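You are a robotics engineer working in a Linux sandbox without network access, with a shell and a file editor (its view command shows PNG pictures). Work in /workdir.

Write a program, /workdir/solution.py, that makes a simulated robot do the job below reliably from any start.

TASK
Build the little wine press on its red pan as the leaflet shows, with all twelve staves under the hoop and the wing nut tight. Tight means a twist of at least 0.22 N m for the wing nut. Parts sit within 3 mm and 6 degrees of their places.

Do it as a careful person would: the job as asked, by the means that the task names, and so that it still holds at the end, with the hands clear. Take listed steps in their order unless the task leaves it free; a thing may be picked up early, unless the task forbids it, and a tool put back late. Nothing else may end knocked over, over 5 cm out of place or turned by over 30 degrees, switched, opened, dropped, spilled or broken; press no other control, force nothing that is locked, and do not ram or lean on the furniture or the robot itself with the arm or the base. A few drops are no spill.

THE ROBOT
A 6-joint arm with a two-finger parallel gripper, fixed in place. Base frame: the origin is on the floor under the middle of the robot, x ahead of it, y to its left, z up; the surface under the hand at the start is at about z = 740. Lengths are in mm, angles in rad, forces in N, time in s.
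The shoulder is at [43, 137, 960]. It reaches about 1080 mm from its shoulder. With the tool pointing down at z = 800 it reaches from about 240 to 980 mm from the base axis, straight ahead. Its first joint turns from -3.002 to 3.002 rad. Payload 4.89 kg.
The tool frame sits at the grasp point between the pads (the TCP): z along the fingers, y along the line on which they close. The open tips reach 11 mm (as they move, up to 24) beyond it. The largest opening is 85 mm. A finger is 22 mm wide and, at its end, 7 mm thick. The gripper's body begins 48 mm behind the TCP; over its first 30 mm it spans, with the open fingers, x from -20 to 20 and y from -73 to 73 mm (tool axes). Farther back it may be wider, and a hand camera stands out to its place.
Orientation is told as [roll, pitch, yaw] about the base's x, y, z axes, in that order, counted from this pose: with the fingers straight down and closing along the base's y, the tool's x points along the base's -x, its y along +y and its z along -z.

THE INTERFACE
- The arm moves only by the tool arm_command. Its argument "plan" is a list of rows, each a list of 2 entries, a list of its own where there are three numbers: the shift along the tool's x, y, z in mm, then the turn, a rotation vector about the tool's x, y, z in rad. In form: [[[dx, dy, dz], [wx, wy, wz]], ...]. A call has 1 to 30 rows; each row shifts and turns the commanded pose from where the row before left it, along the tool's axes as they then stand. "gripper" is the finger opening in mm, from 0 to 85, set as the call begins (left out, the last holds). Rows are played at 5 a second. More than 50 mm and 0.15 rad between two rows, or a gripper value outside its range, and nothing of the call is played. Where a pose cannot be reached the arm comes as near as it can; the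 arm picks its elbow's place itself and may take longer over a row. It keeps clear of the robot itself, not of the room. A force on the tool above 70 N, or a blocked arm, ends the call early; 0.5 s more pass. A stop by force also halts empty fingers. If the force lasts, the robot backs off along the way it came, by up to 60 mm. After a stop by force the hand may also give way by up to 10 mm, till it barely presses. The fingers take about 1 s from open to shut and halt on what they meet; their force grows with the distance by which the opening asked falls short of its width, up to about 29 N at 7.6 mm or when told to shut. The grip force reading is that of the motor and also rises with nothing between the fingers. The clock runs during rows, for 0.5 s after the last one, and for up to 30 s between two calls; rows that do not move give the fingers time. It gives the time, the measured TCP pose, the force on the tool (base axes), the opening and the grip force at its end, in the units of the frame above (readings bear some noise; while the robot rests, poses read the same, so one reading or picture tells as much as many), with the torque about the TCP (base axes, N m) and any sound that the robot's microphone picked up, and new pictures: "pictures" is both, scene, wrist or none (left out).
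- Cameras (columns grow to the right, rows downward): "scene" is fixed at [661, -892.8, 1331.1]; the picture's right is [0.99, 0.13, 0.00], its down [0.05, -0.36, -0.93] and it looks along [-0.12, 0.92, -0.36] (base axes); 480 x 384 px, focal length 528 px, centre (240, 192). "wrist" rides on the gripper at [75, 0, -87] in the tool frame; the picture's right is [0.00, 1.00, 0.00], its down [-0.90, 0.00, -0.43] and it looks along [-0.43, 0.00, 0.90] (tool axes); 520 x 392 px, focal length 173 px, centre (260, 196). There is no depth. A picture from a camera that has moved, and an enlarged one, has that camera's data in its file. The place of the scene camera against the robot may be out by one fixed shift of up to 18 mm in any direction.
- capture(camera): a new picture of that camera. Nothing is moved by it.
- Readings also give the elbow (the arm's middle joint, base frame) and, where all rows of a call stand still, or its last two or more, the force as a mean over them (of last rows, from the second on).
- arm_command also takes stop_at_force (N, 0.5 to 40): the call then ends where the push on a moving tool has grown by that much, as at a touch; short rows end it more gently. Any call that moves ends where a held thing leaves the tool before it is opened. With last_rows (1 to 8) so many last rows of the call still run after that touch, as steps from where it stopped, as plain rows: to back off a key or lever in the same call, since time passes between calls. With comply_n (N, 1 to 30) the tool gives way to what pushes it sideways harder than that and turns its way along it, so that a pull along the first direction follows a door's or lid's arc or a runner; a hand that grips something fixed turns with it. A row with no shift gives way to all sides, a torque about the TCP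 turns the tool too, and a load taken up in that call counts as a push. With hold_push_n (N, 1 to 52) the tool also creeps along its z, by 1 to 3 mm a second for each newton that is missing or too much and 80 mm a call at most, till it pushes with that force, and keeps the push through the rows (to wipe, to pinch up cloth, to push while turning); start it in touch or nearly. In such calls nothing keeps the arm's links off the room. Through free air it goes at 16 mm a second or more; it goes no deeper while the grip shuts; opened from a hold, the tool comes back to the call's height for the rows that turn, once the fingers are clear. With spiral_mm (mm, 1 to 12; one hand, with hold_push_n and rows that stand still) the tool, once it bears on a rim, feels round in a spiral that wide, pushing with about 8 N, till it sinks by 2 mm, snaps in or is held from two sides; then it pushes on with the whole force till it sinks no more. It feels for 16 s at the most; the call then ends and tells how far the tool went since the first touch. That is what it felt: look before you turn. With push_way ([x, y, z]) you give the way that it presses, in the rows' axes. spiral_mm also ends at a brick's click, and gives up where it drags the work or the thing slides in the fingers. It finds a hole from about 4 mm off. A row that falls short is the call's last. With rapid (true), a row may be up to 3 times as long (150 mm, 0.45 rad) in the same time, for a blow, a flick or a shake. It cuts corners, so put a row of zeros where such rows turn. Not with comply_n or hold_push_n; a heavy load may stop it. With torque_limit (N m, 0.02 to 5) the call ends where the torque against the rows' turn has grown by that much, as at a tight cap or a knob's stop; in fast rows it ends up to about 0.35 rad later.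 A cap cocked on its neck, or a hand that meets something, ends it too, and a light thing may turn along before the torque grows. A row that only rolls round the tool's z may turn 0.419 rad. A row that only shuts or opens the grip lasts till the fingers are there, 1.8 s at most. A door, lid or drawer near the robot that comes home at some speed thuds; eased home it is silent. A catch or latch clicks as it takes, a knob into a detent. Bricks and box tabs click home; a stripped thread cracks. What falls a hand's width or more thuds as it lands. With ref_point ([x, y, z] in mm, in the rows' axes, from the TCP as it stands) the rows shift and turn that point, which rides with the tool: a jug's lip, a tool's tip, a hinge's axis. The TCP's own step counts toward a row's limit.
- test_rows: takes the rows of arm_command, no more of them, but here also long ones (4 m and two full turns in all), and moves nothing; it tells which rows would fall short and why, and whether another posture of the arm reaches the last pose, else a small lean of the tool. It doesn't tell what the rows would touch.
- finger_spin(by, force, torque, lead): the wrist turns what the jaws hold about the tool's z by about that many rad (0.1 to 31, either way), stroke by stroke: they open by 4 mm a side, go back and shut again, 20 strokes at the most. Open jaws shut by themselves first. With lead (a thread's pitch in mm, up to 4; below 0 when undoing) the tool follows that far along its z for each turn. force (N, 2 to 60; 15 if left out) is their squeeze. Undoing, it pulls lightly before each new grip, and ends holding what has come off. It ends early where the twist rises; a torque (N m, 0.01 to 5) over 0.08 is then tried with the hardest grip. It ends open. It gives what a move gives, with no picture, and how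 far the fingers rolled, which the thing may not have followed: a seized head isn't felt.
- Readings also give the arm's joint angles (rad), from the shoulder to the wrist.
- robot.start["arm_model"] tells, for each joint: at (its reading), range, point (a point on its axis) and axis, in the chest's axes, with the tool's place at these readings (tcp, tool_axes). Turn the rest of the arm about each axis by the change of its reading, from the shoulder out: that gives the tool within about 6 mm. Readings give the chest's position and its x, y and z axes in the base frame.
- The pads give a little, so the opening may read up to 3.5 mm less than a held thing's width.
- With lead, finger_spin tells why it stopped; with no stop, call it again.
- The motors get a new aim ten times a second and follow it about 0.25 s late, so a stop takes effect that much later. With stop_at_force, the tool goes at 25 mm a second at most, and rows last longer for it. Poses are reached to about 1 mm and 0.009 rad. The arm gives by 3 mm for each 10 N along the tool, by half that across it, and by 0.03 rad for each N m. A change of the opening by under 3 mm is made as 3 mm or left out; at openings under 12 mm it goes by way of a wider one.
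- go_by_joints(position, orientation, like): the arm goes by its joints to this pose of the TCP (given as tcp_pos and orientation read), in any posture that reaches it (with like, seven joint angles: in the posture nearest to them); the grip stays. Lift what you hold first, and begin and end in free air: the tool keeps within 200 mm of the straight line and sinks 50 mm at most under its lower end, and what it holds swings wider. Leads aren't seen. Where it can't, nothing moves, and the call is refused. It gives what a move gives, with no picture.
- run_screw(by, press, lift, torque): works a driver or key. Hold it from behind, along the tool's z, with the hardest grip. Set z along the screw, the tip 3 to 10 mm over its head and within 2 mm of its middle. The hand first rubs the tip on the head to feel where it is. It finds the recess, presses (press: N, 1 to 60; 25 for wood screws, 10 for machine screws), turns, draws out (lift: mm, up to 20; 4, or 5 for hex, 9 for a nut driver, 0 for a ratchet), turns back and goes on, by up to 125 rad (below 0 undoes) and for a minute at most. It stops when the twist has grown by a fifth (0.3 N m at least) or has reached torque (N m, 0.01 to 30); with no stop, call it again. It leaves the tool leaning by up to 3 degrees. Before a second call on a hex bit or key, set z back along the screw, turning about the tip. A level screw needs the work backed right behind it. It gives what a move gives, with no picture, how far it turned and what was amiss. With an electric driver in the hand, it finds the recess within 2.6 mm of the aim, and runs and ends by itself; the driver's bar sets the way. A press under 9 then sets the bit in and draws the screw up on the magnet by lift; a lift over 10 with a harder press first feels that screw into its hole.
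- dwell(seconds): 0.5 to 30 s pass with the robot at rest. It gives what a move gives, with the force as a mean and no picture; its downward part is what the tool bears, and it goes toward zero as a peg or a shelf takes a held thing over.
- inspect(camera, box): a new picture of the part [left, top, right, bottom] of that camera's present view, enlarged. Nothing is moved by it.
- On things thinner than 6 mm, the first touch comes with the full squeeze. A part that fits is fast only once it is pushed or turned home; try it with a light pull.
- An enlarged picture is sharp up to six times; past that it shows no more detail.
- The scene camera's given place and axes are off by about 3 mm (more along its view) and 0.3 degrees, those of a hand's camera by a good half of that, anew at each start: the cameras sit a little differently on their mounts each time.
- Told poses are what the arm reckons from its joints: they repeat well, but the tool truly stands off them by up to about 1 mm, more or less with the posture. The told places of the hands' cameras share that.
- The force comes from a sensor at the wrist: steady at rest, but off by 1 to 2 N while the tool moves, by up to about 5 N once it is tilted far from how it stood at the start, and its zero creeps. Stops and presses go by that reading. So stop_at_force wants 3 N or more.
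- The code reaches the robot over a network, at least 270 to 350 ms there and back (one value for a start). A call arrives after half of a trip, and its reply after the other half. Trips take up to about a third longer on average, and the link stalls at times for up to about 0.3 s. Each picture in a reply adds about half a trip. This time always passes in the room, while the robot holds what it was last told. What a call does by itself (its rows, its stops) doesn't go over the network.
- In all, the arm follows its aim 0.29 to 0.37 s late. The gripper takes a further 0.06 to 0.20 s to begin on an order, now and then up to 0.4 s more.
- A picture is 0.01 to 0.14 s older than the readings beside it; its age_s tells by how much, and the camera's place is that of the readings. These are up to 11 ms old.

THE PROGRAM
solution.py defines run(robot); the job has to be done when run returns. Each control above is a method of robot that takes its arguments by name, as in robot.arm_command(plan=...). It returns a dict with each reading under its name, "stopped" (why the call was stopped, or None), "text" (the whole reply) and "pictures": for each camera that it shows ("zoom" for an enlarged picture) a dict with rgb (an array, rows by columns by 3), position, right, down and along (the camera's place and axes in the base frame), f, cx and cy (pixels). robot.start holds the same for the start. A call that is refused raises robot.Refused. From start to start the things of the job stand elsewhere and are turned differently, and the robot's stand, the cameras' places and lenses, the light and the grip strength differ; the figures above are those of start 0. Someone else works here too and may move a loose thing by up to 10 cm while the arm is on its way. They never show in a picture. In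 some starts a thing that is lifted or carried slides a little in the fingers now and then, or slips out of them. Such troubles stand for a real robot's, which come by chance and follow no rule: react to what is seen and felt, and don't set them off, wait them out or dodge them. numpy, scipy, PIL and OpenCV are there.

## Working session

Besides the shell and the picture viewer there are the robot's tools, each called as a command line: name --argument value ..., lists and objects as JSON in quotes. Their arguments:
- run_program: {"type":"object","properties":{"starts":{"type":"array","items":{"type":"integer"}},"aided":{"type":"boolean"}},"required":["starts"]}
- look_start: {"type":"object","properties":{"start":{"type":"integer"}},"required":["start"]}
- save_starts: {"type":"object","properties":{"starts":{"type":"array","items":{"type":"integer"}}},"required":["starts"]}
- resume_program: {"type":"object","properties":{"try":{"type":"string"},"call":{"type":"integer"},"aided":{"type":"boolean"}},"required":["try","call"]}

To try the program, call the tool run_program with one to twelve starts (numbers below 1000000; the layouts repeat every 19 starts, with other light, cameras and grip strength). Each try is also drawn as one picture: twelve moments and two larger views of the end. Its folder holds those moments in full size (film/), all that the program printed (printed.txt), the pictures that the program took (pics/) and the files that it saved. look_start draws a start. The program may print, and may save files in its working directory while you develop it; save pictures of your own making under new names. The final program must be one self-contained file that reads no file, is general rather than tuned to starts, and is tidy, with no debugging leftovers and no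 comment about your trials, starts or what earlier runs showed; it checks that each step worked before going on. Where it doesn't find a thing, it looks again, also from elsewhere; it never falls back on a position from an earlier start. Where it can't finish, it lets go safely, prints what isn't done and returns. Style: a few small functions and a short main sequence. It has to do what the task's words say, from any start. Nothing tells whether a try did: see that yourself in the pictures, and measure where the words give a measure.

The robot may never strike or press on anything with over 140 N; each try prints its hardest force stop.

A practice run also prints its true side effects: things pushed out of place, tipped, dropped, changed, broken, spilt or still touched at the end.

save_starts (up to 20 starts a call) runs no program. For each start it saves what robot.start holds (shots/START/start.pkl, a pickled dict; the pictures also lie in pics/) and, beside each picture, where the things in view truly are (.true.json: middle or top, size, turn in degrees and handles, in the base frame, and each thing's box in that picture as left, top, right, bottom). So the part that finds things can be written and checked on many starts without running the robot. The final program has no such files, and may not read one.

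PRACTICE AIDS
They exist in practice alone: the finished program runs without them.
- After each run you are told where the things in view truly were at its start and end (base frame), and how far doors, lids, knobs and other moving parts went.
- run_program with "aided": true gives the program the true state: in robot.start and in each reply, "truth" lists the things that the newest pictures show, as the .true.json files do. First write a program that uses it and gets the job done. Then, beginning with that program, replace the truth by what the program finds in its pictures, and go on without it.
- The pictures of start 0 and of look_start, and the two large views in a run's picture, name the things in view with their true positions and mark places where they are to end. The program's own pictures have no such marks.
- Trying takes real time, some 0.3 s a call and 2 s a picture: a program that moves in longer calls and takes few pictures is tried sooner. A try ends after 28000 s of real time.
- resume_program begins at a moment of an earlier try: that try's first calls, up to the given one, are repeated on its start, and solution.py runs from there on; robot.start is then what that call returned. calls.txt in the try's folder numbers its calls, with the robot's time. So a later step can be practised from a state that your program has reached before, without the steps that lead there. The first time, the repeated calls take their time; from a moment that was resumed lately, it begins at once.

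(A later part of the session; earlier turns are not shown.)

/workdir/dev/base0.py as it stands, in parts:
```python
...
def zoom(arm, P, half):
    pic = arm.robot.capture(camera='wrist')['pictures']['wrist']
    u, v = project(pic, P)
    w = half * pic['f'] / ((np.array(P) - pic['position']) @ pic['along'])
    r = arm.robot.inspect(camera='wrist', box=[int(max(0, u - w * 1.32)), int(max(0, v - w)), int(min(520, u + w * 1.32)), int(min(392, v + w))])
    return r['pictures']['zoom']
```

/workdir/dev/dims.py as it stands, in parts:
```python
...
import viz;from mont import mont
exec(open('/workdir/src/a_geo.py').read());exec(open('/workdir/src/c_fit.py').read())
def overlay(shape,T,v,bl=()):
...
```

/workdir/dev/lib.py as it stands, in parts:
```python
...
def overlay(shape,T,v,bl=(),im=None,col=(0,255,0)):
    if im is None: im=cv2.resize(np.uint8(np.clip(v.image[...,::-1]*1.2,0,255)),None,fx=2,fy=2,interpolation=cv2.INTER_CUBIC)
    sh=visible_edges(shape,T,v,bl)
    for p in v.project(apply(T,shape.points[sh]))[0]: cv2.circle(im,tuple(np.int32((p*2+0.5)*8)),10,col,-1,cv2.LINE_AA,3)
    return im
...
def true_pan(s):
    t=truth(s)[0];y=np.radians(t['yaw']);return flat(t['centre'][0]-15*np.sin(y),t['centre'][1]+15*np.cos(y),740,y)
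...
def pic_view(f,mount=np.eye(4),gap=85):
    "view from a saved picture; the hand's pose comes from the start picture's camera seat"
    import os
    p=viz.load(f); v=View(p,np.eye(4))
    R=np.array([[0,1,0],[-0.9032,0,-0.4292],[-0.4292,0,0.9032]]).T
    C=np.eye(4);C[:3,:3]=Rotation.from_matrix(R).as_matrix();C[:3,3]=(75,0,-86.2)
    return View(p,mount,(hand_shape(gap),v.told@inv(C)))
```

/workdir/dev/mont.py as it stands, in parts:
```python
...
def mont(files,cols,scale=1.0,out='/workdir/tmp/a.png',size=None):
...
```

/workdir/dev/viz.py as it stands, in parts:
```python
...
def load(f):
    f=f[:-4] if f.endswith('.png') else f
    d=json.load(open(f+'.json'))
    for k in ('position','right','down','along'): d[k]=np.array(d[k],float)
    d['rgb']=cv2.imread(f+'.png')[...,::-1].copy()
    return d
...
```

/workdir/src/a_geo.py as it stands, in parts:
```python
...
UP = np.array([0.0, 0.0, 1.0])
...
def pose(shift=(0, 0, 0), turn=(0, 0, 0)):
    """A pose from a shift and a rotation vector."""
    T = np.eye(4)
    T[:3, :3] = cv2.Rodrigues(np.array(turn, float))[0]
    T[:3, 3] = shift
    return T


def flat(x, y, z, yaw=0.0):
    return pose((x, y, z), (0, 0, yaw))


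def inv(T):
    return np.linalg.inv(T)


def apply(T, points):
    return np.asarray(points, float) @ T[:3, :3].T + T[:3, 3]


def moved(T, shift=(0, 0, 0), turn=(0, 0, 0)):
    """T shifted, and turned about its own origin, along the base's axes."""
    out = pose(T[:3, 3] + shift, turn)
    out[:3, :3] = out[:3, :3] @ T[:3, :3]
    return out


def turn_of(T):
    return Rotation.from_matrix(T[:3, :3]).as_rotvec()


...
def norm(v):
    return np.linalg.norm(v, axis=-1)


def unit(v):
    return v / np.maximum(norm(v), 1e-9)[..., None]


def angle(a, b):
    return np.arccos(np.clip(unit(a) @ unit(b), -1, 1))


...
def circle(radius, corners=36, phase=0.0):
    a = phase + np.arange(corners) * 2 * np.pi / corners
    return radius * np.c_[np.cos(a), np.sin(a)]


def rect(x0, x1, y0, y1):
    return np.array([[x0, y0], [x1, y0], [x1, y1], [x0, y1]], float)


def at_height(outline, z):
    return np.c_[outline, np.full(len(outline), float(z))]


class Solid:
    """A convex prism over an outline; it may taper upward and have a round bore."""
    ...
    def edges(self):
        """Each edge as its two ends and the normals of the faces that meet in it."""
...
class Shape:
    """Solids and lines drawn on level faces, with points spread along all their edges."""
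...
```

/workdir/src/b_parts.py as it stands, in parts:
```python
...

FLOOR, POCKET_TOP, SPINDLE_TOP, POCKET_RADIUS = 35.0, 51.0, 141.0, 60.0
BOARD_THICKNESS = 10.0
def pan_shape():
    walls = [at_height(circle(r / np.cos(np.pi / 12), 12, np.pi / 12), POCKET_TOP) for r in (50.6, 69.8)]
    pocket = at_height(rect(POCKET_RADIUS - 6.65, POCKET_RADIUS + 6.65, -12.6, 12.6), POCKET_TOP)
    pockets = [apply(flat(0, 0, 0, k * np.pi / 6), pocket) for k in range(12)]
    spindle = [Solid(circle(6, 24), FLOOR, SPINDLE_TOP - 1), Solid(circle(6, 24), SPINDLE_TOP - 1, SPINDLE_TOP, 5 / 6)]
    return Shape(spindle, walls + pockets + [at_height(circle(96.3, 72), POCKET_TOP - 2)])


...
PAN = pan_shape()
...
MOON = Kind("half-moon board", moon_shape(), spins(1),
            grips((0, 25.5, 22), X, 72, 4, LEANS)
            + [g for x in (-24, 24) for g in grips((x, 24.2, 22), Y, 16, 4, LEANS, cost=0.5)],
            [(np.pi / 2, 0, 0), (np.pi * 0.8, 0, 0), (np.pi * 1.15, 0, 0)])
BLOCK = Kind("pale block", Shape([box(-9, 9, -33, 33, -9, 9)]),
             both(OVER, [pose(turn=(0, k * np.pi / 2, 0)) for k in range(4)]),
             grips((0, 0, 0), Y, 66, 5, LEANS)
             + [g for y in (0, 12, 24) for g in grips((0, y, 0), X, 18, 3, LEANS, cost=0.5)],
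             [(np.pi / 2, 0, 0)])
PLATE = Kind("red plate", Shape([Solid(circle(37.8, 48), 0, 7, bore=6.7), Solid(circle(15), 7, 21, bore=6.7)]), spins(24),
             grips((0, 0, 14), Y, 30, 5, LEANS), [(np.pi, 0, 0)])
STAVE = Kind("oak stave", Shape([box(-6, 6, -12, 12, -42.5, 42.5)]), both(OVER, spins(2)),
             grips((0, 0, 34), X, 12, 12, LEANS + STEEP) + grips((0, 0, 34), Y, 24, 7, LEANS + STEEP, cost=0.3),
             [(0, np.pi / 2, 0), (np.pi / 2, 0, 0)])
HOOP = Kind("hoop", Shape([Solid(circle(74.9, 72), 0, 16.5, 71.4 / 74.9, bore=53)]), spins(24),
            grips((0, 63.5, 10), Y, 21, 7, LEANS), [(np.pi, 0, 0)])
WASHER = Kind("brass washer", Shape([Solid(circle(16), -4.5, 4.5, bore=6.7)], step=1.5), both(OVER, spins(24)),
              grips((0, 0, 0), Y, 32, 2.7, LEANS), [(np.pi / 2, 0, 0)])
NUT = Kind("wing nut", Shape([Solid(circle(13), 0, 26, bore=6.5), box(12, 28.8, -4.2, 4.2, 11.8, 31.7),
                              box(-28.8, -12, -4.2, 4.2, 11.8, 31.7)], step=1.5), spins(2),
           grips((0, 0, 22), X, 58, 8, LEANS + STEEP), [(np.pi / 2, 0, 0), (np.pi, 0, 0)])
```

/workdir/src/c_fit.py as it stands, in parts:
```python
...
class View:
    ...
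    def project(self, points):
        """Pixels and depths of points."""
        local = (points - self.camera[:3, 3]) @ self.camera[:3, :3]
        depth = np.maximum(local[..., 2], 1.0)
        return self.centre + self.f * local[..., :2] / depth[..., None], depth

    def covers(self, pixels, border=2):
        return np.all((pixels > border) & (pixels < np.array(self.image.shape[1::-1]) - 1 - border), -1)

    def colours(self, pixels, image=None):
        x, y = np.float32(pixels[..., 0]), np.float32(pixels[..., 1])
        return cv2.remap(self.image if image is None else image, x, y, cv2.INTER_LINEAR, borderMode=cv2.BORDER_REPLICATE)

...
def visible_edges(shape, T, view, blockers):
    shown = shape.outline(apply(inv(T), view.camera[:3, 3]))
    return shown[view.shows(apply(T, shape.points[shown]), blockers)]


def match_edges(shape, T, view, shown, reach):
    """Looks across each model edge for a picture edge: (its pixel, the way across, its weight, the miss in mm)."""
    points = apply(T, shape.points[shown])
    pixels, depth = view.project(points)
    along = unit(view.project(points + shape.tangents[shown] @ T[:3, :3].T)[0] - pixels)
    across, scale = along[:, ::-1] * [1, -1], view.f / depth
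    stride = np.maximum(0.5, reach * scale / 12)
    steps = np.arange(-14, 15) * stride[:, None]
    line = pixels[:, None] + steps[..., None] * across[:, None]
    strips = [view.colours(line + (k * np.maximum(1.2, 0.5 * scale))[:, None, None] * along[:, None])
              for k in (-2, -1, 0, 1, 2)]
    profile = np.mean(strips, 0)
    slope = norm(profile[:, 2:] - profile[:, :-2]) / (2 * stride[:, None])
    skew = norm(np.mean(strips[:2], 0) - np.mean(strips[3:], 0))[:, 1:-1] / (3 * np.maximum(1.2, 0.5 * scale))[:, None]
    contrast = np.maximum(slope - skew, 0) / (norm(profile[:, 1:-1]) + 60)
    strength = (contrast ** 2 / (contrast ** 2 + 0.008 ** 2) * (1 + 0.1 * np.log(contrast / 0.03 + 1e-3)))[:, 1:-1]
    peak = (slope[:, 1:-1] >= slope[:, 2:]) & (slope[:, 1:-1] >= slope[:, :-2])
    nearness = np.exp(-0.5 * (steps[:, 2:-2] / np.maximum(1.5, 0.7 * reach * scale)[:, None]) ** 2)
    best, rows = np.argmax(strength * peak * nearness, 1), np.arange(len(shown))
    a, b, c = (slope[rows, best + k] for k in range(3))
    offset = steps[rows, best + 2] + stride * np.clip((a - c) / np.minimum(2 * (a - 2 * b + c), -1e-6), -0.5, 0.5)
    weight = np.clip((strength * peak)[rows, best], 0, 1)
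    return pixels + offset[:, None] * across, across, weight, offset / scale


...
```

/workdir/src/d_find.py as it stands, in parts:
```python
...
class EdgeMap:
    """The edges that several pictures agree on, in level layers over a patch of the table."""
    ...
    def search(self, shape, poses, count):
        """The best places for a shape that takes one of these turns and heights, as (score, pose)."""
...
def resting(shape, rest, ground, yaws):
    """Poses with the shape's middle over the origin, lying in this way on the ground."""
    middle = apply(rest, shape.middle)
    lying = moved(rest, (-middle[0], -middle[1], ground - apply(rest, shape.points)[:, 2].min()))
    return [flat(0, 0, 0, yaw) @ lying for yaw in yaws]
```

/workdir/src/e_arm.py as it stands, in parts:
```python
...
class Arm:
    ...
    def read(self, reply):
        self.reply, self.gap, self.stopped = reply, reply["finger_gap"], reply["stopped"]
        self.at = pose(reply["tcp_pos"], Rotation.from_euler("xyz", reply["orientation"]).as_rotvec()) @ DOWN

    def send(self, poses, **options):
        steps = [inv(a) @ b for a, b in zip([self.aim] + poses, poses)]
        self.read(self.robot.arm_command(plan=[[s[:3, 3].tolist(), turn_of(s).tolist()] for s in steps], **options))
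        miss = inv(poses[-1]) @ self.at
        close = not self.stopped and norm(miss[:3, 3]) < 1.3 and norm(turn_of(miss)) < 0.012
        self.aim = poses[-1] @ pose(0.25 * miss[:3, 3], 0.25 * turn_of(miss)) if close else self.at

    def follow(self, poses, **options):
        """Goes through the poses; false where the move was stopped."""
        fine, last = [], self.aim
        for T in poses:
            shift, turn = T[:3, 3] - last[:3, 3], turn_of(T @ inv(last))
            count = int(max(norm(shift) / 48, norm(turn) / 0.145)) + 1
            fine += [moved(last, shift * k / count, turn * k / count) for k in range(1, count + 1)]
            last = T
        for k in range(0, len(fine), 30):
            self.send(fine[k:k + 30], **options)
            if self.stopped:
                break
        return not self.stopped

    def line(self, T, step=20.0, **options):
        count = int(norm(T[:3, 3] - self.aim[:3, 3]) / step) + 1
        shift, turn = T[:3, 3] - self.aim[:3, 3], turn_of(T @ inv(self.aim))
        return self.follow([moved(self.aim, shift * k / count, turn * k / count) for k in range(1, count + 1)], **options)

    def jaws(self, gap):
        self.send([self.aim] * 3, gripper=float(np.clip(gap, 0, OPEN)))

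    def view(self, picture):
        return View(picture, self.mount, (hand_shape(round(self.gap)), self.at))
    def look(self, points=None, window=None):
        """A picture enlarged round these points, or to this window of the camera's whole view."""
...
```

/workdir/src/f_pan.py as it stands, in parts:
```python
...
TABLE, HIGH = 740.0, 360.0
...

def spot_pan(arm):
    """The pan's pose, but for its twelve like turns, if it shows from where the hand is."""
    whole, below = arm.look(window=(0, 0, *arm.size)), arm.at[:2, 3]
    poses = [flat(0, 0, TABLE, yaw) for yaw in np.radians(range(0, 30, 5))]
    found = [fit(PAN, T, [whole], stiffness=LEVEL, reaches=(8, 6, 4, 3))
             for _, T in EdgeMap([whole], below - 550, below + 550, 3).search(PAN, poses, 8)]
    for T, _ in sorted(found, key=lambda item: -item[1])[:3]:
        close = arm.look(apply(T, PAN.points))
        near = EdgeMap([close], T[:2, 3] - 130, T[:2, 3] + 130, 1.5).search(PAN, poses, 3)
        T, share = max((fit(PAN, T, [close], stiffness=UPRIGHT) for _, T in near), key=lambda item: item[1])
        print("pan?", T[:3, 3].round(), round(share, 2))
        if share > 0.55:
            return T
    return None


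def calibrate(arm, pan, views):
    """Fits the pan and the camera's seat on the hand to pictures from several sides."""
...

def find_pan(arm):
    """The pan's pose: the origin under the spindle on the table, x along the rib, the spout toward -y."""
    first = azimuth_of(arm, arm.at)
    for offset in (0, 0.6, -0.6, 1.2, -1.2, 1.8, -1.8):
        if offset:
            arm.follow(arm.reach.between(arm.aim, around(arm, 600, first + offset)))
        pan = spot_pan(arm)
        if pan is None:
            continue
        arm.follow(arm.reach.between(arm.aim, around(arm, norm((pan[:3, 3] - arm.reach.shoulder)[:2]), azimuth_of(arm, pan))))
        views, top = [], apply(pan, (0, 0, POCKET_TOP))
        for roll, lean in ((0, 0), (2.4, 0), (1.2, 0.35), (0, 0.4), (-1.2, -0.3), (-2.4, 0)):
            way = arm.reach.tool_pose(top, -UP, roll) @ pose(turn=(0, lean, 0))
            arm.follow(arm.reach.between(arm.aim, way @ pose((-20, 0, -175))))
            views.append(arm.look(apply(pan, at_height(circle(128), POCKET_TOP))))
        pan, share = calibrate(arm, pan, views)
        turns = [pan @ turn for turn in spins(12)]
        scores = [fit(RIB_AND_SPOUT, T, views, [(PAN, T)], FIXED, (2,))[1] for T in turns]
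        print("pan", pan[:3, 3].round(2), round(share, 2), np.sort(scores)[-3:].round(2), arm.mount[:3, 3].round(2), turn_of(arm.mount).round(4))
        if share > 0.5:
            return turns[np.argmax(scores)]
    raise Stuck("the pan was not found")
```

View /workdir/tmp/a.png

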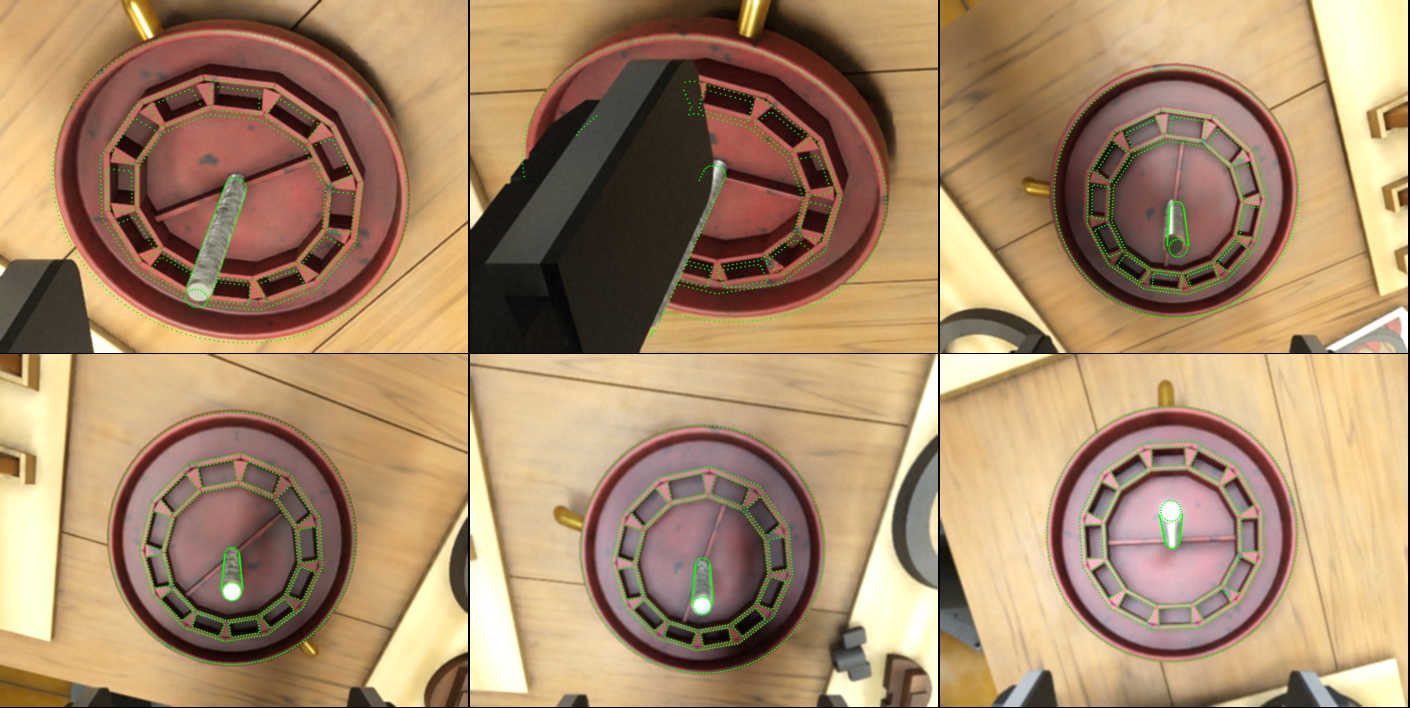

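```bash
cd /workdir; python3 - <<'E'
s=open('src/c_fit.py').read()
i=s.index('def match_edges')
s=s[:i]+'''def edge_peaks(points, tangents, view, reach):
    """Looks across each model edge for picture edges: the way across, and their offsets (mm) and strengths."""
    pixels, depth = view.project(points)
    along = unit(view.project(points + tangents)[0] - pixels)
    across, scale = along[:, ::-1] * [1, -1], (view.f / depth)[:, None]
    stride, spacing = np.maximum(0.5, reach * scale / 14), np.maximum(1.2, 0.5 * scale)
    steps = np.arange(-16, 17) * stride
    line = pixels[:, None] + steps[..., None] * across[:, None]
    strips = [view.colours(line + (k * spacing * along)[:, None]) for k in (-2, -1, 0, 1, 2)]
    profile = np.mean(strips, 0)
    slope = norm(profile[:, 2:] - profile[:, :-2]) / (2 * stride)
    skew = norm(np.mean(strips[:2], 0) - np.mean(strips[3:], 0))[:, 1:-1] / (3 * spacing)
    contrast = (np.maximum(slope - skew, 0) / (norm(profile[:, 1:-1]) + 60))[:, 1:-1]
    strength = contrast ** 2 / (contrast ** 2 + 0.008 ** 2) * np.clip(1 + 0.1 * np.log(contrast / 0.06 + 1e-3), 0, 1)
    strength *= (slope[:, 1:-1] >= slope[:, 2:]) & (slope[:, 1:-1] >= slope[:, :-2])
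    best = np.argsort(-strength, 1)[:, :4]
    a, b, c = (np.take_along_axis(slope, best + k, 1) for k in range(3))
    offsets = (best - 14 + np.clip((a - c) / np.minimum(2 * (a - 2 * b + c), -1e-6), -0.5, 0.5)) * stride
    return across, offsets / scale, np.take_along_axis(strength, best, 1)


def edge_rows(shape, T, view, blockers, reach):
    """How each edge moves with a small move of the shape or of the camera, what lies near it, and a pixel's size."""
    shown = visible_edges(shape, T, view, blockers)
    if len(shown) < 5:
        return None
    points = apply(T, shape.points[shown])
    across, offsets, strengths = edge_peaks(points, shape.tangents[shown] @ T[:3, :3].T, view, reach)
    local = apply(inv(view.camera), points)
    push = np.c_[across, -np.sum(across * local[:, :2], 1) / local[:, 2]]
    in_base = push @ view.camera[:3, :3].T
    rows = np.c_[in_base, np.cross(points - apply(T, shape.middle), in_base), -push, -np.cross(local, push)]
    return rows, offsets, strengths, local[:, 2:] / view.f


def best_step(rows, offsets, strengths, pixel, spread, drift, steps, width):
    """Refines the trial steps by weighted least squares. Gives the best, and the share of the edges that it matches."""
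    prior, products = np.diag(1 / spread ** 2), (rows[:, :, None] * rows[:, None]).reshape(len(rows), -1)
    for slack in np.geomspace(width, 0.4, 7):
        miss = offsets - (steps @ rows.T)[..., None]
        belief = strengths * np.exp(-0.5 * (miss / np.maximum(slack, 0.6 * pixel)) ** 2)
        weight = belief / (belief.sum(-1, keepdims=True) + 0.3)
        pull = np.sum(weight * miss, -1) @ rows - (drift + steps) @ prior
        steps = steps + np.linalg.solve((weight.sum(-1) @ products).reshape(-1, *prior.shape) + prior, pull[..., None])[..., 0]
    matched = belief.max(-1).sum(-1)
    best = np.argmax(matched - np.sum(((drift + steps) / spread) ** 2, 1))
    return steps[best], matched[best] / (len(rows) + 5)


FREE = (30, 30, 30, 0.7, 0.7, 0.7)
UPRIGHT = (30, 30, 3, 1e-4, 1e-4, 0.7)
LEVEL = (30, 30, 0.05, 1e-4, 1e-4, 0.7)
FIXED = (1e-5,) * 6
SEAT = (2, 2, 3, 0.004, 0.004, 0.004)


def fit(shape, T, views, blockers=(), spread=FREE, reach=5.0, trials=24):
    """Moves the shape onto the edges in the pictures. Gives its pose and the share of its edges that match.

    `spread` tells how far it may shift and turn; six more values let the camera's seat on the hand move too.
    """
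    spread, drift, share = np.array(spread, float), np.zeros(len(spread)), 0.0
    scatter = np.minimum(spread, 0.4 * reach * np.resize(np.repeat([1, 1 / shape.radius], 3), len(spread)))
    steps = np.random.default_rng(0).normal(size=(trials, len(spread))) * scatter * (np.arange(trials) > 0)[:, None]
    for reach in (reach, min(reach, 2.5), min(reach, 1.5)):
        found = [edges for edges in (edge_rows(shape, T, view, blockers, reach) for view in views) if edges]
        if not found:
            return T, 0.0
        rows, *peaks = (np.concatenate(part) for part in zip(*found))
        step, share = best_step(rows[:, :len(spread)], *peaks, spread, drift, steps, max(0.4, reach / 4))
        middle = apply(T, shape.middle)
        T, drift, steps = pose(middle + step[:3], step[3:6]) @ pose(-middle) @ T, drift + step, steps[:1]
        for view in views if len(step) > 6 else ():
            view.camera = view.camera @ pose(step[6:9], step[9:])
    return T, share
'''
open('src/c_fit.py','w').write(s)

s=open('src/f_pan.py').read()
i=s.index('def spot_pan');j=s.index('def find_pan')
s=s[:i]+'''def spot_pan(arm):
    """The pan's pose, but for its twelve like turns, if it shows from where the hand is."""
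    whole, below = arm.look(window=(0, 0, *arm.size)), arm.at[:2, 3]
    poses = [flat(0, 0, TABLE, yaw) for yaw in np.radians(range(0, 30, 6))]
    found = [fit(PAN, T, [whole], spread=LEVEL, reach=12)
             for _, T in EdgeMap([whole], below - 550, below + 550, 3).search(PAN, poses, 8)]
    for T, _ in sorted(found, key=lambda item: -item[1])[:2]:
        T, share = fit(PAN, T, [arm.look(apply(T, PAN.points))], spread=UPRIGHT, reach=10, trials=80)
        print("pan?", T[:3, 3].round(), round(share, 2))
        if share > 0.5:
            return T
    return None


'''+s[j:]
s=s.replace('''        pan, share = calibrate(arm, pan, views)
''','''        pan, share = fit(PAN, pan, views, spread=UPRIGHT + SEAT, reach=8, trials=60)
''').replace("FIXED, (2,))[1]","FIXED, 2, 1)[1]").replace('''        print("pan", pan[:3, 3].round(2), round(share, 2), np.sort(scores)[-3:].round(2), arm.mount[:3, 3].round(2), turn_of(arm.mount).round(4))
        if share > 0.5:
''','''        print("pan", pan[:3, 3].round(2), round(share, 2), np.sort(scores)[-3:].round(2))
        if share > 0.55:
            arm.mount = inv(views[0].told) @ views[0].camera
''')
open('src/f_pan.py','w').write(s)

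s=open('src/e_arm.py').read()
i=s.index('    def send(');j=s.index('    def line(')
s=s[:i]+'''    def send(self, poses, **options):
        steps = [inv(a) @ b for a, b in zip([self.aim] + poses, poses)]
        self.read(self.robot.arm_command(plan=[[s[:3, 3].tolist(), turn_of(s).tolist()] for s in steps], **options))
        self.aim = self.at if self.stopped else poses[-1]

    def arrived(self):
        miss = inv(self.aim) @ self.at
        return norm(miss[:3, 3]) < 1.3 and norm(turn_of(miss)) < 0.012

    def follow(self, poses, **options):
        """Goes through the poses; false where the move was stopped."""
        fine, last = [], self.aim
        for T in poses:
            shift, turn = T[:3, 3] - last[:3, 3], turn_of(T @ inv(last))
            count = int(max(norm(shift) / 48, norm(turn) / 0.145)) + 1
            fine += [moved(last, shift * k / count, turn * k / count) for k in range(1, count + 1)]
            last = T
        for rows in np.array_split(fine, (len(fine) + 29) // 30):
            self.send(list(rows), **options)
            if self.stopped:
                return False
        if not self.arrived():
            print("late", (inv(self.aim) @ self.at)[:3, 3].round(1), turn_of(inv(self.aim) @ self.at).round(3))
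            self.send([self.aim] * 2)
        if not self.arrived():
            print("off", (inv(self.aim) @ self.at)[:3, 3].round(1), turn_of(inv(self.aim) @ self.at).round(3))
            self.aim = self.at
        return True

'''+s[j:]
open('src/e_arm.py','w').write(s)
E
cat > tmp/t.py <<'E'
exec(open('/workdir/dev/lib.py').read())
for run,s,idx in (('012_start24',24,[1,13]),('012_start29',29,[1]),('012_start23',23,[1]),('012_start19',19,[1]),('012_start22',22,[1]),('012_start27',27,[1])):
    fs=sorted(glob.glob(f'runs/{run}/pics/*zoom.png'))
    for i in idx:
        w=pic_view(fs[i-1]); below=w.camera[:2,3]
        poses=[flat(0,0,740,y) for y in np.radians(range(0,30,6))]
        t=time.time()
        found=[fit(PAN,T,[w],spread=LEVEL,reach=12) for _,T in EdgeMap([w],below-550,below+550,3).search(PAN,poses,8)]
        found.sort(key=lambda a:-a[1])
        T,sh=fit(PAN,found[0][0],[pic_view(fs[i])],spread=UPRIGHT,reach=10,trials=80)
        print(s,i,true_pan(s)[:3,3].round(1),[round(f[1],2) for f in found[:4]],T[:3,3].round(1),round(sh,2),round(time.time()-t,1))
for run,s,i in (('012_start29',29,2),('012_start23',23,6),('012_start19',19,6),('012_start21',21,2),('012_start22',22,8),('012_start25',25,2),('012_start26',26,2),('012_start27',27,6)):
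    fs=sorted(glob.glob(f'runs/{run}/pics/*zoom.png'))[i:i+6]
    for d in ((0,0,0),(3,-2,1)):
        vs=[pic_view(f) for f in fs]; t=time.time()
        T,sh=fit(PAN,moved(true_pan(s),d),vs,spread=UPRIGHT+SEAT,reach=8,trials=60); M=inv(vs[0].told)@vs[0].camera
        print(s,(T[:3,3]-true_pan(s)[:3,3]).round(2),round(sh,2),M[:3,3].round(2),turn_of(M).round(4),round(time.time()-t,1))
    print('     ',[ (fit(PAN,T,[v],spread=UPRIGHT,reach=2,trials=1)[0]-T)[:3,3].round(1).tolist() for v in vs])
E
python3 tmp/t.py
```

```text
24 1 [554.8 376.9 740. ] [np.float64(0.63), np.float64(0.62), np.float64(0.4), np.float64(0.4)] [553.4 378.1 735.3] 0.85 0.6
24 13 [554.8 376.9 740. ] [np.float64(0.55), np.float64(0.38), np.float64(0.37), np.float64(0.19)] [552.1 375.9 736.8] 0.7 0.5
29 1 [ 706.2 -157.4  740. ] [np.float64(0.54), np.float64(0.37), np.float64(0.36), np.float64(0.36)] [ 703.5 -158.6  738.3] 0.72 0.6
23 1 [ 266.3 -459.9  740. ] [np.float64(0.52), np.float64(0.5), np.float64(0.39), np.float64(0.36)] [ 267.4 -460.4  736.3] 0.7 0.5
19 1 [501.3 444.6 740. ] [np.float64(0.53), np.float64(0.37), np.float64(0.34), np.float64(0.3)] [501.3 445.9 739.2] 0.78 0.6
22 1 [535.  472.8 740. ] [np.float64(0.54), np.float64(0.54), np.float64(0.33), np.float64(0.32)] [535.7 472.4 735.7] 0.79 0.6
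27 1 [472.  458.5 740. ] [np.float64(0.57), np.float64(0.51), np.float64(0.35), np.float64(0.31)] [472.4 456.7 736.9] 0.83 0.5
29 [-0.76 -1.06 -1.25] 0.78 [ 1.1   2.28 -0.33] [ 0.0005  0.0003 -0.0003] 0.4
29 [-0.76 -1.06 -1.25] 0.78 [ 1.11  2.27 -0.34] [ 0.0004  0.0003 -0.0003] 0.4
      [[-0.1, -0.2, -0.1], [0.0, -0.1, -0.2], [0.0, 0.2, -0.0], [0.2, 0.0, 0.1], [-0.3, -0.2, 0.6], [-0.1, 0.2, -0.2]]
23 [-0.1   0.43 -2.13] 0.71 [ 0.3   0.38 -3.13] [ 0.0028  0.0014 -0.001 ] 0.4
23 [-0.1   0.43 -2.13] 0.71 [ 0.3   0.39 -3.13] [ 0.0028  0.0014 -0.001 ] 0.4
      [[0.2, -0.1, 0.2], [0.0, -0.0, -0.1], [0.0, 0.2, -0.4], [-0.1, 0.0, -0.1], [-0.3, 0.1, 0.6], [-0.1, -0.0, 0.1]]
19 [-0.4   0.75 -0.44] 0.7 [ 0.06  0.59 -2.29] [ 0.0013 -0.0014 -0.0016] 0.4
19 [-0.4   0.75 -0.44] 0.7 [ 0.07  0.6  -2.28] [ 0.0014 -0.0014 -0.0016] 0.4
      [[0.0, 0.2, -0.2], [0.2, 0.0, 0.1], [-0.1, -0.1, -0.1], [-0.1, -0.1, -0.1], [0.2, -1.0, 1.4], [-0.1, 0.2, -0.2]]
21 [-0.04  0.53 -2.32] 0.76 [-1.46  0.58  1.12] [ 0.0024  0.0017 -0.    ] 0.4
21 [-0.04  0.53 -2.32] 0.76 [-1.44  0.58  1.11] [ 0.0024  0.0016 -0.    ] 0.4
      [[-0.1, -0.1, -0.1], [-0.0, -0.0, -0.0], [-0.0, 0.1, -0.2], [0.1, 0.0, -0.0], [-0.4, -0.2, 1.1], [0.1, -0.1, -0.1]]
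22 [-0.31  0.14 -1.36] 0.78 [-0.32  0.49 -3.13] [-0.0004  0.0011  0.0006] 0.4
22 [-0.31  0.14 -1.37] 0.78 [-0.32  0.46 -3.13] [-0.0005  0.0011  0.0006] 0.4
      [[-0.1, 0.1, -0.1], [-0.0, -0.0, 0.1], [-0.1, -0.0, -0.4], [-0.0, 0.0, 0.2], [0.2, -0.3, 0.7], [0.1, -0.0, -0.1]]
25 [-1.21 -0.76 -1.02] 0.79 [-0.85  0.9   0.02] [ 0.0011 -0.0008 -0.0008] 0.4
25 [-1.21 -0.76 -1.02] 0.79 [-0.85  0.92  0.02] [ 0.0012 -0.0008 -0.0008] 0.4
      [[-0.0, -0.1, -0.0], [-0.1, 0.0, -0.2], [0.1, 0.1, -0.1], [0.0, 0.0, -0.0], [-0.4, -0.3, 0.7], [-0.0, 0.1, -0.0]]
26 [ 0.26 -0.2  -1.45] 0.76 [0.02 1.85 0.79] [ 0.0021 -0.0003 -0.001 ] 0.4
26 [ 0.27 -0.2  -1.44] 0.76 [0.02 1.85 0.78] [ 0.0021 -0.0003 -0.0011] 0.4
      [[-0.0, 0.1, -0.1], [-0.1, -0.2, -0.1], [-0.1, 0.2, 0.1], [0.2, -0.0, 0.0], [0.2, -0.7, 1.1], [-0.0, -0.1, -0.3]]
27 [ 0.4  -0.93 -0.95] 0.78 [-0.26  1.73 -2.12] [0.0023 0.0005 0.0009] 0.4
27 [ 0.4  -0.93 -0.95] 0.78 [-0.26  1.74 -2.12] [0.0024 0.0006 0.0009] 0.4
      [[-0.0, 0.1, -0.1], [-0.1, -0.1, -0.0], [0.1, 0.1, -0.1], [-0.0, -0.1, 0.1], [0.2, -0.5, 0.8], [-0.1, 0.0, -0.3]]
```

```bash
cd /workdir; cat > dev/dims.py <<'E'
def fitdims(make,p,sets,iters=3,sig=1.0):
    "sets: list of [T, views, spread, blockers]; p: dict of dimensions"
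    p=dict(p); keys=list(p)
    for it in range(iters):
        S=make(**p); D=[]
        for k in keys:
            for e in (0.01,-0.01):
                S2=make(**{**p,k:p[k]+e})
                if len(S2.points)==len(S.points): D.append((S2.points-S.points)/e); break
            else: D.append(0*S.points); print('count changes',k)
        D=np.array(D); H=np.eye(len(keys))/sig**2; g=np.zeros(len(keys)); shares=[]
        for st in sets:
            T,vs,spread,bl=st
            T,sh=fit(S,T,vs,bl,spread=spread,reach=2,trials=1); st[0]=T; shares.append(round(float(sh),2))
            A=[];b=[]
            for v in vs:
                shown=visible_edges(S,T,v,bl); e=edge_rows(S,T,v,bl,1.5)
                if e is None: continue
                rows,off,stg,px=e
                bel=stg*np.exp(-0.5*(off/np.maximum(0.5,0.6*px))**2); j=bel.argmax(1); w=np.sqrt(bel.max(1)/(bel.max(1)+0.3))
                J=np.einsum('knj,nj->nk',D[:,shown]@T[:3,:3].T,rows[:,:3])
                A.append(np.c_[J,rows[:,:len(spread)]]*w[:,None]); b.append(off[np.arange(len(j)),j]*w)
            A=np.vstack(A);b=np.concatenate(b);n=len(keys)
            N=A.T@A; N[n:,n:]+=np.diag(1/np.array(spread,float)**2); r=A.T@b
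            K=N[:n,n:]@np.linalg.inv(N[n:,n:]); H+=N[:n,:n]-K@N[n:,:n]; g+=r[:n]-K@r[n:]
        d=np.linalg.solve(H,g)
        for k,x in zip(keys,d): p[k]+=x
        print({k:round(float(v),2) for k,v in p.items()},shares)
    return p
E
cat > tmp/t.py <<'E'
exec(open('/workdir/dev/lib.py').read()); exec(open('/workdir/dev/dims.py').read())
def make(ai,ao,ri,ro,hw,rim,rimz,top,sr):
    PT=50
    walls = [at_height(circle(r / np.cos(np.pi / 12), 12, np.pi / 12), PT) for r in (ai, ao)]
    pocket = at_height(rect(ri,ro, -hw, hw), PT)
    pockets = [apply(flat(0, 0, 0, k * np.pi / 6), pocket) for k in range(12)]
    spindle = [Solid(circle(sr, 24), FLOOR, top - 1), Solid(circle(sr, 24), top - 1, top, 5 / 6)]
    return Shape(spindle, walls + pockets + [at_height(circle(rim, 72), rimz)])
sets=[]
for run,s,i in (('012_start29',29,2),('012_start23',23,6),('012_start19',19,6),('012_start21',21,2),('012_start22',22,8),('012_start25',25,2),('012_start26',26,2),('012_start27',27,6)):
    fs=sorted(glob.glob(f'runs/{run}/pics/*zoom.png'))[i:i+6]
    vs=[pic_view(f) for f in fs]
    T,sh=fit(PAN,true_pan(s),vs,spread=UPRIGHT+SEAT,reach=8,trials=60)
    sets.append([moved(T,(0,0,1)),vs,UPRIGHT+SEAT,()])
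p=fitdims(make,dict(ai=50.6,ao=69.8,ri=53.35,ro=66.65,hw=12.6,rim=96.3,rimz=48,top=140,sr=6),sets,5)
print([round(float(s[0][2,3]),2) for s in sets])
S=make(**p)
mont([overlay(S,sets[3][0],sets[3][1][k])[100:700,200:850] for k in (0,4)],2,1)
E
python3 tmp/t.py
```

```text
{'ai': 50.91, 'ao': 70.03, 'ri': 53.6, 'ro': 66.94, 'hw': 12.64, 'rim': 96.07, 'rimz': 49.05, 'top': 141.11, 'sr': 5.99} [0.78, 0.71, 0.7, 0.76, 0.78, 0.79, 0.76, 0.78]
{'ai': 51.08, 'ao': 70.23, 'ri': 53.76, 'ro': 67.14, 'hw': 12.68, 'rim': 96.06, 'rimz': 49.76, 'top': 141.45, 'sr': 6.0} [0.83, 0.75, 0.75, 0.8, 0.83, 0.84, 0.82, 0.84]
{'ai': 51.18, 'ao': 70.36, 'ri': 53.86, 'ro': 67.27, 'hw': 12.71, 'rim': 96.2, 'rimz': 49.91, 'top': 141.66, 'sr': 6.01} [0.84, 0.76, 0.75, 0.8, 0.83, 0.85, 0.82, 0.85]
{'ai': 51.27, 'ao': 70.48, 'ri': 53.95, 'ro': 67.38, 'hw': 12.73, 'rim': 96.35, 'rimz': 49.96, 'top': 141.83, 'sr': 6.02} [0.84, 0.76, 0.76, 0.8, 0.83, 0.85, 0.82, 0.85]
{'ai': 51.35, 'ao': 70.6, 'ri': 54.04, 'ro': 67.49, 'hw': 12.75, 'rim': 96.5, 'rimz': 49.98, 'top': 141.98, 'sr': 6.03} [0.84, 0.76, 0.76, 0.8, 0.83, 0.85, 0.82, 0.85]
[739.42, 738.8, 740.08, 738.42, 739.39, 739.58, 739.1, 739.68]
```

View /workdir/tmp/a.png

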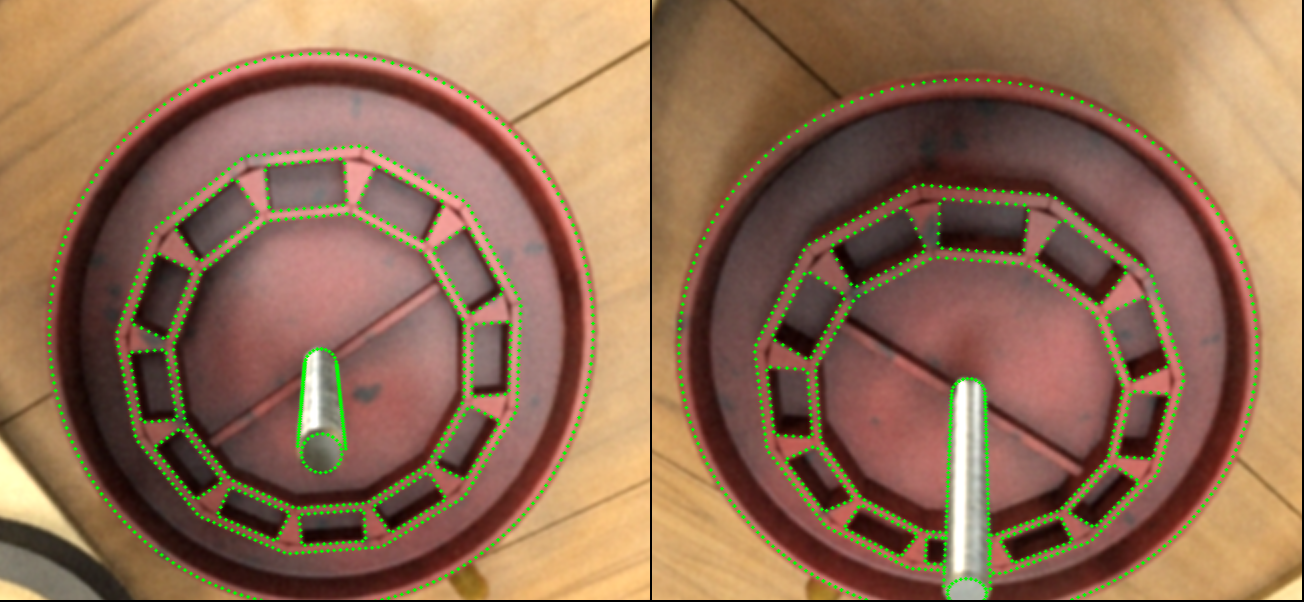

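```bash
cd /workdir; python3 - <<'E'
s=open('tmp/t.py').read()
s=s.replace("[i:i+6]","[1:]").replace("('012_start29',29,2),('012_start23',23,6),","").replace("dict(ai=50.6,ao=69.8,ri=53.35,ro=66.65,hw=12.6,rim=96.3,rimz=48,top=140,sr=6),sets,5","dict(ai=51.0,ao=70.2,ri=53.7,ro=67.1,hw=12.6,rim=96.1,rimz=49.8,top=141.3,sr=6),sets,7")
s=s[:s.index('S=make')]
s+='''print([ (inv(s[1][0].told)@s[1][0].camera)[:3,3].round(1).tolist() for s in sets])'''
open('tmp/t.py','w').write(s)
E
python3 tmp/t.py
```

```text
{'ai': 50.64, 'ao': 69.94, 'ri': 53.54, 'ro': 66.59, 'hw': 12.48, 'rim': 95.74, 'rimz': 49.51, 'top': 140.77, 'sr': 5.92} [0.59, 0.68, 0.64, 0.65, 0.67, 0.67]
{'ai': 50.55, 'ao': 69.88, 'ri': 53.52, 'ro': 66.5, 'hw': 12.46, 'rim': 95.54, 'rimz': 49.24, 'top': 140.65, 'sr': 5.9} [0.67, 0.76, 0.75, 0.75, 0.75, 0.77]
{'ai': 50.53, 'ao': 69.87, 'ri': 53.52, 'ro': 66.48, 'hw': 12.46, 'rim': 95.49, 'rimz': 49.05, 'top': 140.63, 'sr': 5.89} [0.69, 0.76, 0.77, 0.77, 0.77, 0.78]
{'ai': 50.52, 'ao': 69.87, 'ri': 53.52, 'ro': 66.48, 'hw': 12.46, 'rim': 95.48, 'rimz': 48.93, 'top': 140.62, 'sr': 5.89} [0.69, 0.76, 0.76, 0.77, 0.76, 0.77]
{'ai': 50.52, 'ao': 69.87, 'ri': 53.53, 'ro': 66.48, 'hw': 12.46, 'rim': 95.47, 'rimz': 48.86, 'top': 140.62, 'sr': 5.89} [0.69, 0.76, 0.76, 0.77, 0.76, 0.77]
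{'ai': 50.52, 'ao': 69.87, 'ri': 53.53, 'ro': 66.48, 'hw': 12.46, 'rim': 95.47, 'rimz': 48.82, 'top': 140.61, 'sr': 5.89} [0.69, 0.76, 0.76, 0.76, 0.76, 0.77]
{'ai': 50.52, 'ao': 69.87, 'ri': 53.53, 'ro': 66.48, 'hw': 12.46, 'rim': 95.47, 'rimz': 48.79, 'top': 140.61, 'sr': 5.89} [0.69, 0.76, 0.76, 0.76, 0.76, 0.77]
[740.32, 738.55, 739.78, 739.91, 739.37, 739.93]
[[0.5, -0.1, -1.4], [-1.0, 0.1, 1.5], [-0.7, 0.1, -2.6], [-1.1, 0.1, 0.7], [-0.0, 1.2, 1.5], [-0.8, 0.7, -1.6]]
```

```bash
cd /workdir; python3 - <<'E'
s=open('src/b_parts.py').read()
s=s.replace("35.0, 51.0, 141.0, 60.0","35.0, 50.0, 141.0, 60.0").replace("(50.6, 69.8)","(50.7, 69.75)").replace("6.65","6.6").replace("circle(96.3, 72), POCKET_TOP - 2)","circle(95.5, 72), POCKET_TOP - 0.5)")
open('src/b_parts.py','w').write(s)
s=open('src/c_fit.py').read()
s+='''

def colour_of(shape, T, views, blockers=()):
    """The median colour of the shape's faces, just inside their edges."""
    found = [np.zeros((0, 3))]
    for view in views:
        shown = visible_edges(shape, T, view, blockers)
        points, first, second = (a[shown[shape.sharp[shown]]] for a in (shape.points, shape.first, shape.second))
        way = unit(apply(inv(T), view.camera[:3, 3]) - points)
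        inner = np.vstack([(points - 3 * b)[(np.sum(a * way, 1) > 0.4) & (np.sum(a * b, 1) < 0.9)]
                           for a, b in ((first, second), (second, first))])
        if len(inner):
            found.append(view.colours(view.project(apply(T, inner))[0][None])[0])
    return np.median(np.vstack(found), 0) if len(found) > 1 else np.zeros(3)
'''
open('src/c_fit.py','w').write(s)
E
cat >> dev/lib.py <<'E'
def survey_data(d):
    "pan, views of a survey run"
    import os
    fs=sorted(glob.glob(d+'/pics/*zoom.png'))
    pan,mount=pickle.load(open(d+'/pan.pkl','rb'))
    cal=[pic_view(f) for f in fs[-18:-12]]
    pan,sh=fit(PAN,pan,cal,spread=UPRIGHT+SEAT,reach=8,trials=60); mount=inv(cal[0].told)@cal[0].camera
    vs=[pic_view(f,mount) for f in fs[-12:]]; wide=vs.pop(6)
    return pan,vs,wide
def ortho(vs,low,high,z=750,res=1.0):
    x,y=np.arange(low[0],high[0],res),np.arange(low[1],high[1],res)
    P=np.dstack([*np.meshgrid(x,y),np.full((len(y),len(x)),z)]); out=np.zeros(P.shape,np.float32); best=np.full(P.shape[:2],1e9)
    for v in vs:
        px=v.project(P)[0]; d=norm(P[...,:2]-v.camera[:2,3]); ok=v.covers(px)&(v.colours(px,v.open)>.5)&(d<best)
        out[ok]=v.colours(px)[ok]; best[ok]=d[ok]
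    return np.ascontiguousarray(np.uint8(np.clip(out[...,::-1],0,255)))
E
cat > tmp/t.py <<'E'
exec(open('/workdir/dev/lib.py').read())
d=sys.argv[1]
pan,vs,wide=survey_data(d); z=pan[2,3]
low,high=pan[:2,3]-700,pan[:2,3]+700
t=time.time()
E=EdgeMap(vs,low,high,2)
im=ortho(vs,low,high)
Y=lambda n,span=np.pi: np.arange(n)*span/n
spec=[(STAVE,16,[(0,Y(9))],(10,)),(MOON,5,[(0,Y(30,2*np.pi))],(0,10)),(BLOCK,8,[(0,Y(24))],(0,10)),(PLATE,3,[(0,[0])],(0,10)),(HOOP,2,[(0,[0])],(0,10)),(WASHER,6,[(0,[0])],(0,10)),(NUT,6,[(0,Y(18)),(1,Y(24,2*np.pi))],(0,10))]
for kind,n,rs,gs in spec:
    poses=[T for r,ys in rs for g in gs for T in resting(kind.shape,kind.rests[r],z+g,ys)]
    c=E.search(kind.shape,poses,n); t1=time.time()
    print(kind.name,round(t1-t,1))
    for k,(sc,T) in enumerate(c):
        T,sh=fit(kind.shape,T,vs,spread=(5,5,5,.15,.15,.3),reach=6)
        m=apply(T,kind.shape.middle)
        if kind is not STAVE or k>9: print('  ',k,round(float(sc),2),round(sh,2),m.round(),round(np.degrees(angle(T[:3,2],UP))),colour_of(kind.shape,T,vs).round())
        cv2.putText(im,kind.name.split()[-1][0]+str(k),tuple(np.int32(m[:2]-low)),0,0.5,(0,255,0),1)
    t=time.time()
cv2.imwrite('tmp/a.png',im[np.any(im,(1,2))][:,np.any(im,(0,2))])
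E
python3 tmp/t.py runs/012_start22
```

```text
oak stave 3.0
   10 0.35 0.18 [123. 459. 800.] 2 [110.  81.  34.]
   11 0.34 0.14 [835. 325. 794.] 5 [207. 190. 139.]
   12 0.34 0.5 [334. 772. 791.] 2 [141. 102.  56.]
   13 0.34 0.22 [464.  98. 790.] 5 [137. 106.  43.]
   14 0.34 0.15 [465. 853. 781.] 6 [164. 129.  79.]
   15 0.33 0.29 [768. 666. 792.] 12 [224. 225. 217.]
half-moon board 5.9
   0 0.56 0.63 [703. 124. 766.] 0 [118.  93.  68.]
   1 0.54 0.67 [591. 234. 766.] 1 [126. 102.  79.]
   2 0.38 0.18 [748. 362. 759.] 7 [207. 191. 143.]
   3 0.37 0.21 [750. 347. 769.] 1 [195. 177. 130.]
   4 0.37 0.16 [749. 353. 754.] 7 [198. 182. 134.]
pale block 2.2
   0 0.75 0.67 [207. 819. 747.] 7 [200. 189. 150.]
   1 0.55 0.66 [364. 903. 754.] 18 [188. 160. 103.]
   2 0.5 0.24 [721. 376. 740.] 3 [214. 200. 153.]
   3 0.5 0.38 [767. 599. 749.] 1 [164. 128.  82.]
   4 0.5 0.47 [776. 588. 755.] 34 [157. 121.  75.]
   5 0.49 0.42 [772. 581. 764.] 37 [164. 127.  79.]
   6 0.49 0.39 [763. 600. 752.] 9 [163. 128.  82.]
   7 0.48 0.53 [791. 570. 756.] 32 [155. 122.  77.]
red plate 1.6
   0 0.41 0.73 [917. 279. 758.] 14 [138.  73.  58.]
   1 0.27 0.17 [744. 362. 763.] 16 [209. 192. 143.]
   2 0.26 0.29 [801. 227. 749.] 8 [198. 174. 108.]
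hoop 0.2
   0 0.78 0.85 [734. 372. 758.] 0 [99. 90. 69.]
   1 0.4 0.22 [715. 375. 755.] 2 [155. 130.  99.]
brass washer 0.2
   0 0.63 0.71 [799. 227. 754.] 5 [138. 105.  43.]
   1 0.36 0.21 [ 937. -191.  750.] 13 [154. 114.  46.]
   2 0.35 0.39 [627. 821. 755.] 16 [160. 136. 114.]
   3 0.34 0.39 [879.  -7. 741.] 12 [101.  67.  20.]
   4 0.32 0.16 [839. 386. 745.] 17 [209. 196. 149.]
   5 0.32 0.14 [722. 168. 746.] 8 [211. 196. 150.]
wing nut 2.8
   0 0.44 0.61 [757. 202. 765.] 2 [92. 83. 65.]
   1 0.29 0.26 [209. 811. 753.] 84 [189. 173. 127.]
   2 0.27 0.29 [361. 912. 748.] 82 [175. 148.  91.]
   3 0.25 0.24 [315. 846. 755.] 95 [199. 180. 128.]
   4 0.25 0.21 [803. 229. 756.] 6 [175. 149.  85.]
   5 0.25 0.19 [-62. 937. 752.] 94 [101.  72.  27.]
```

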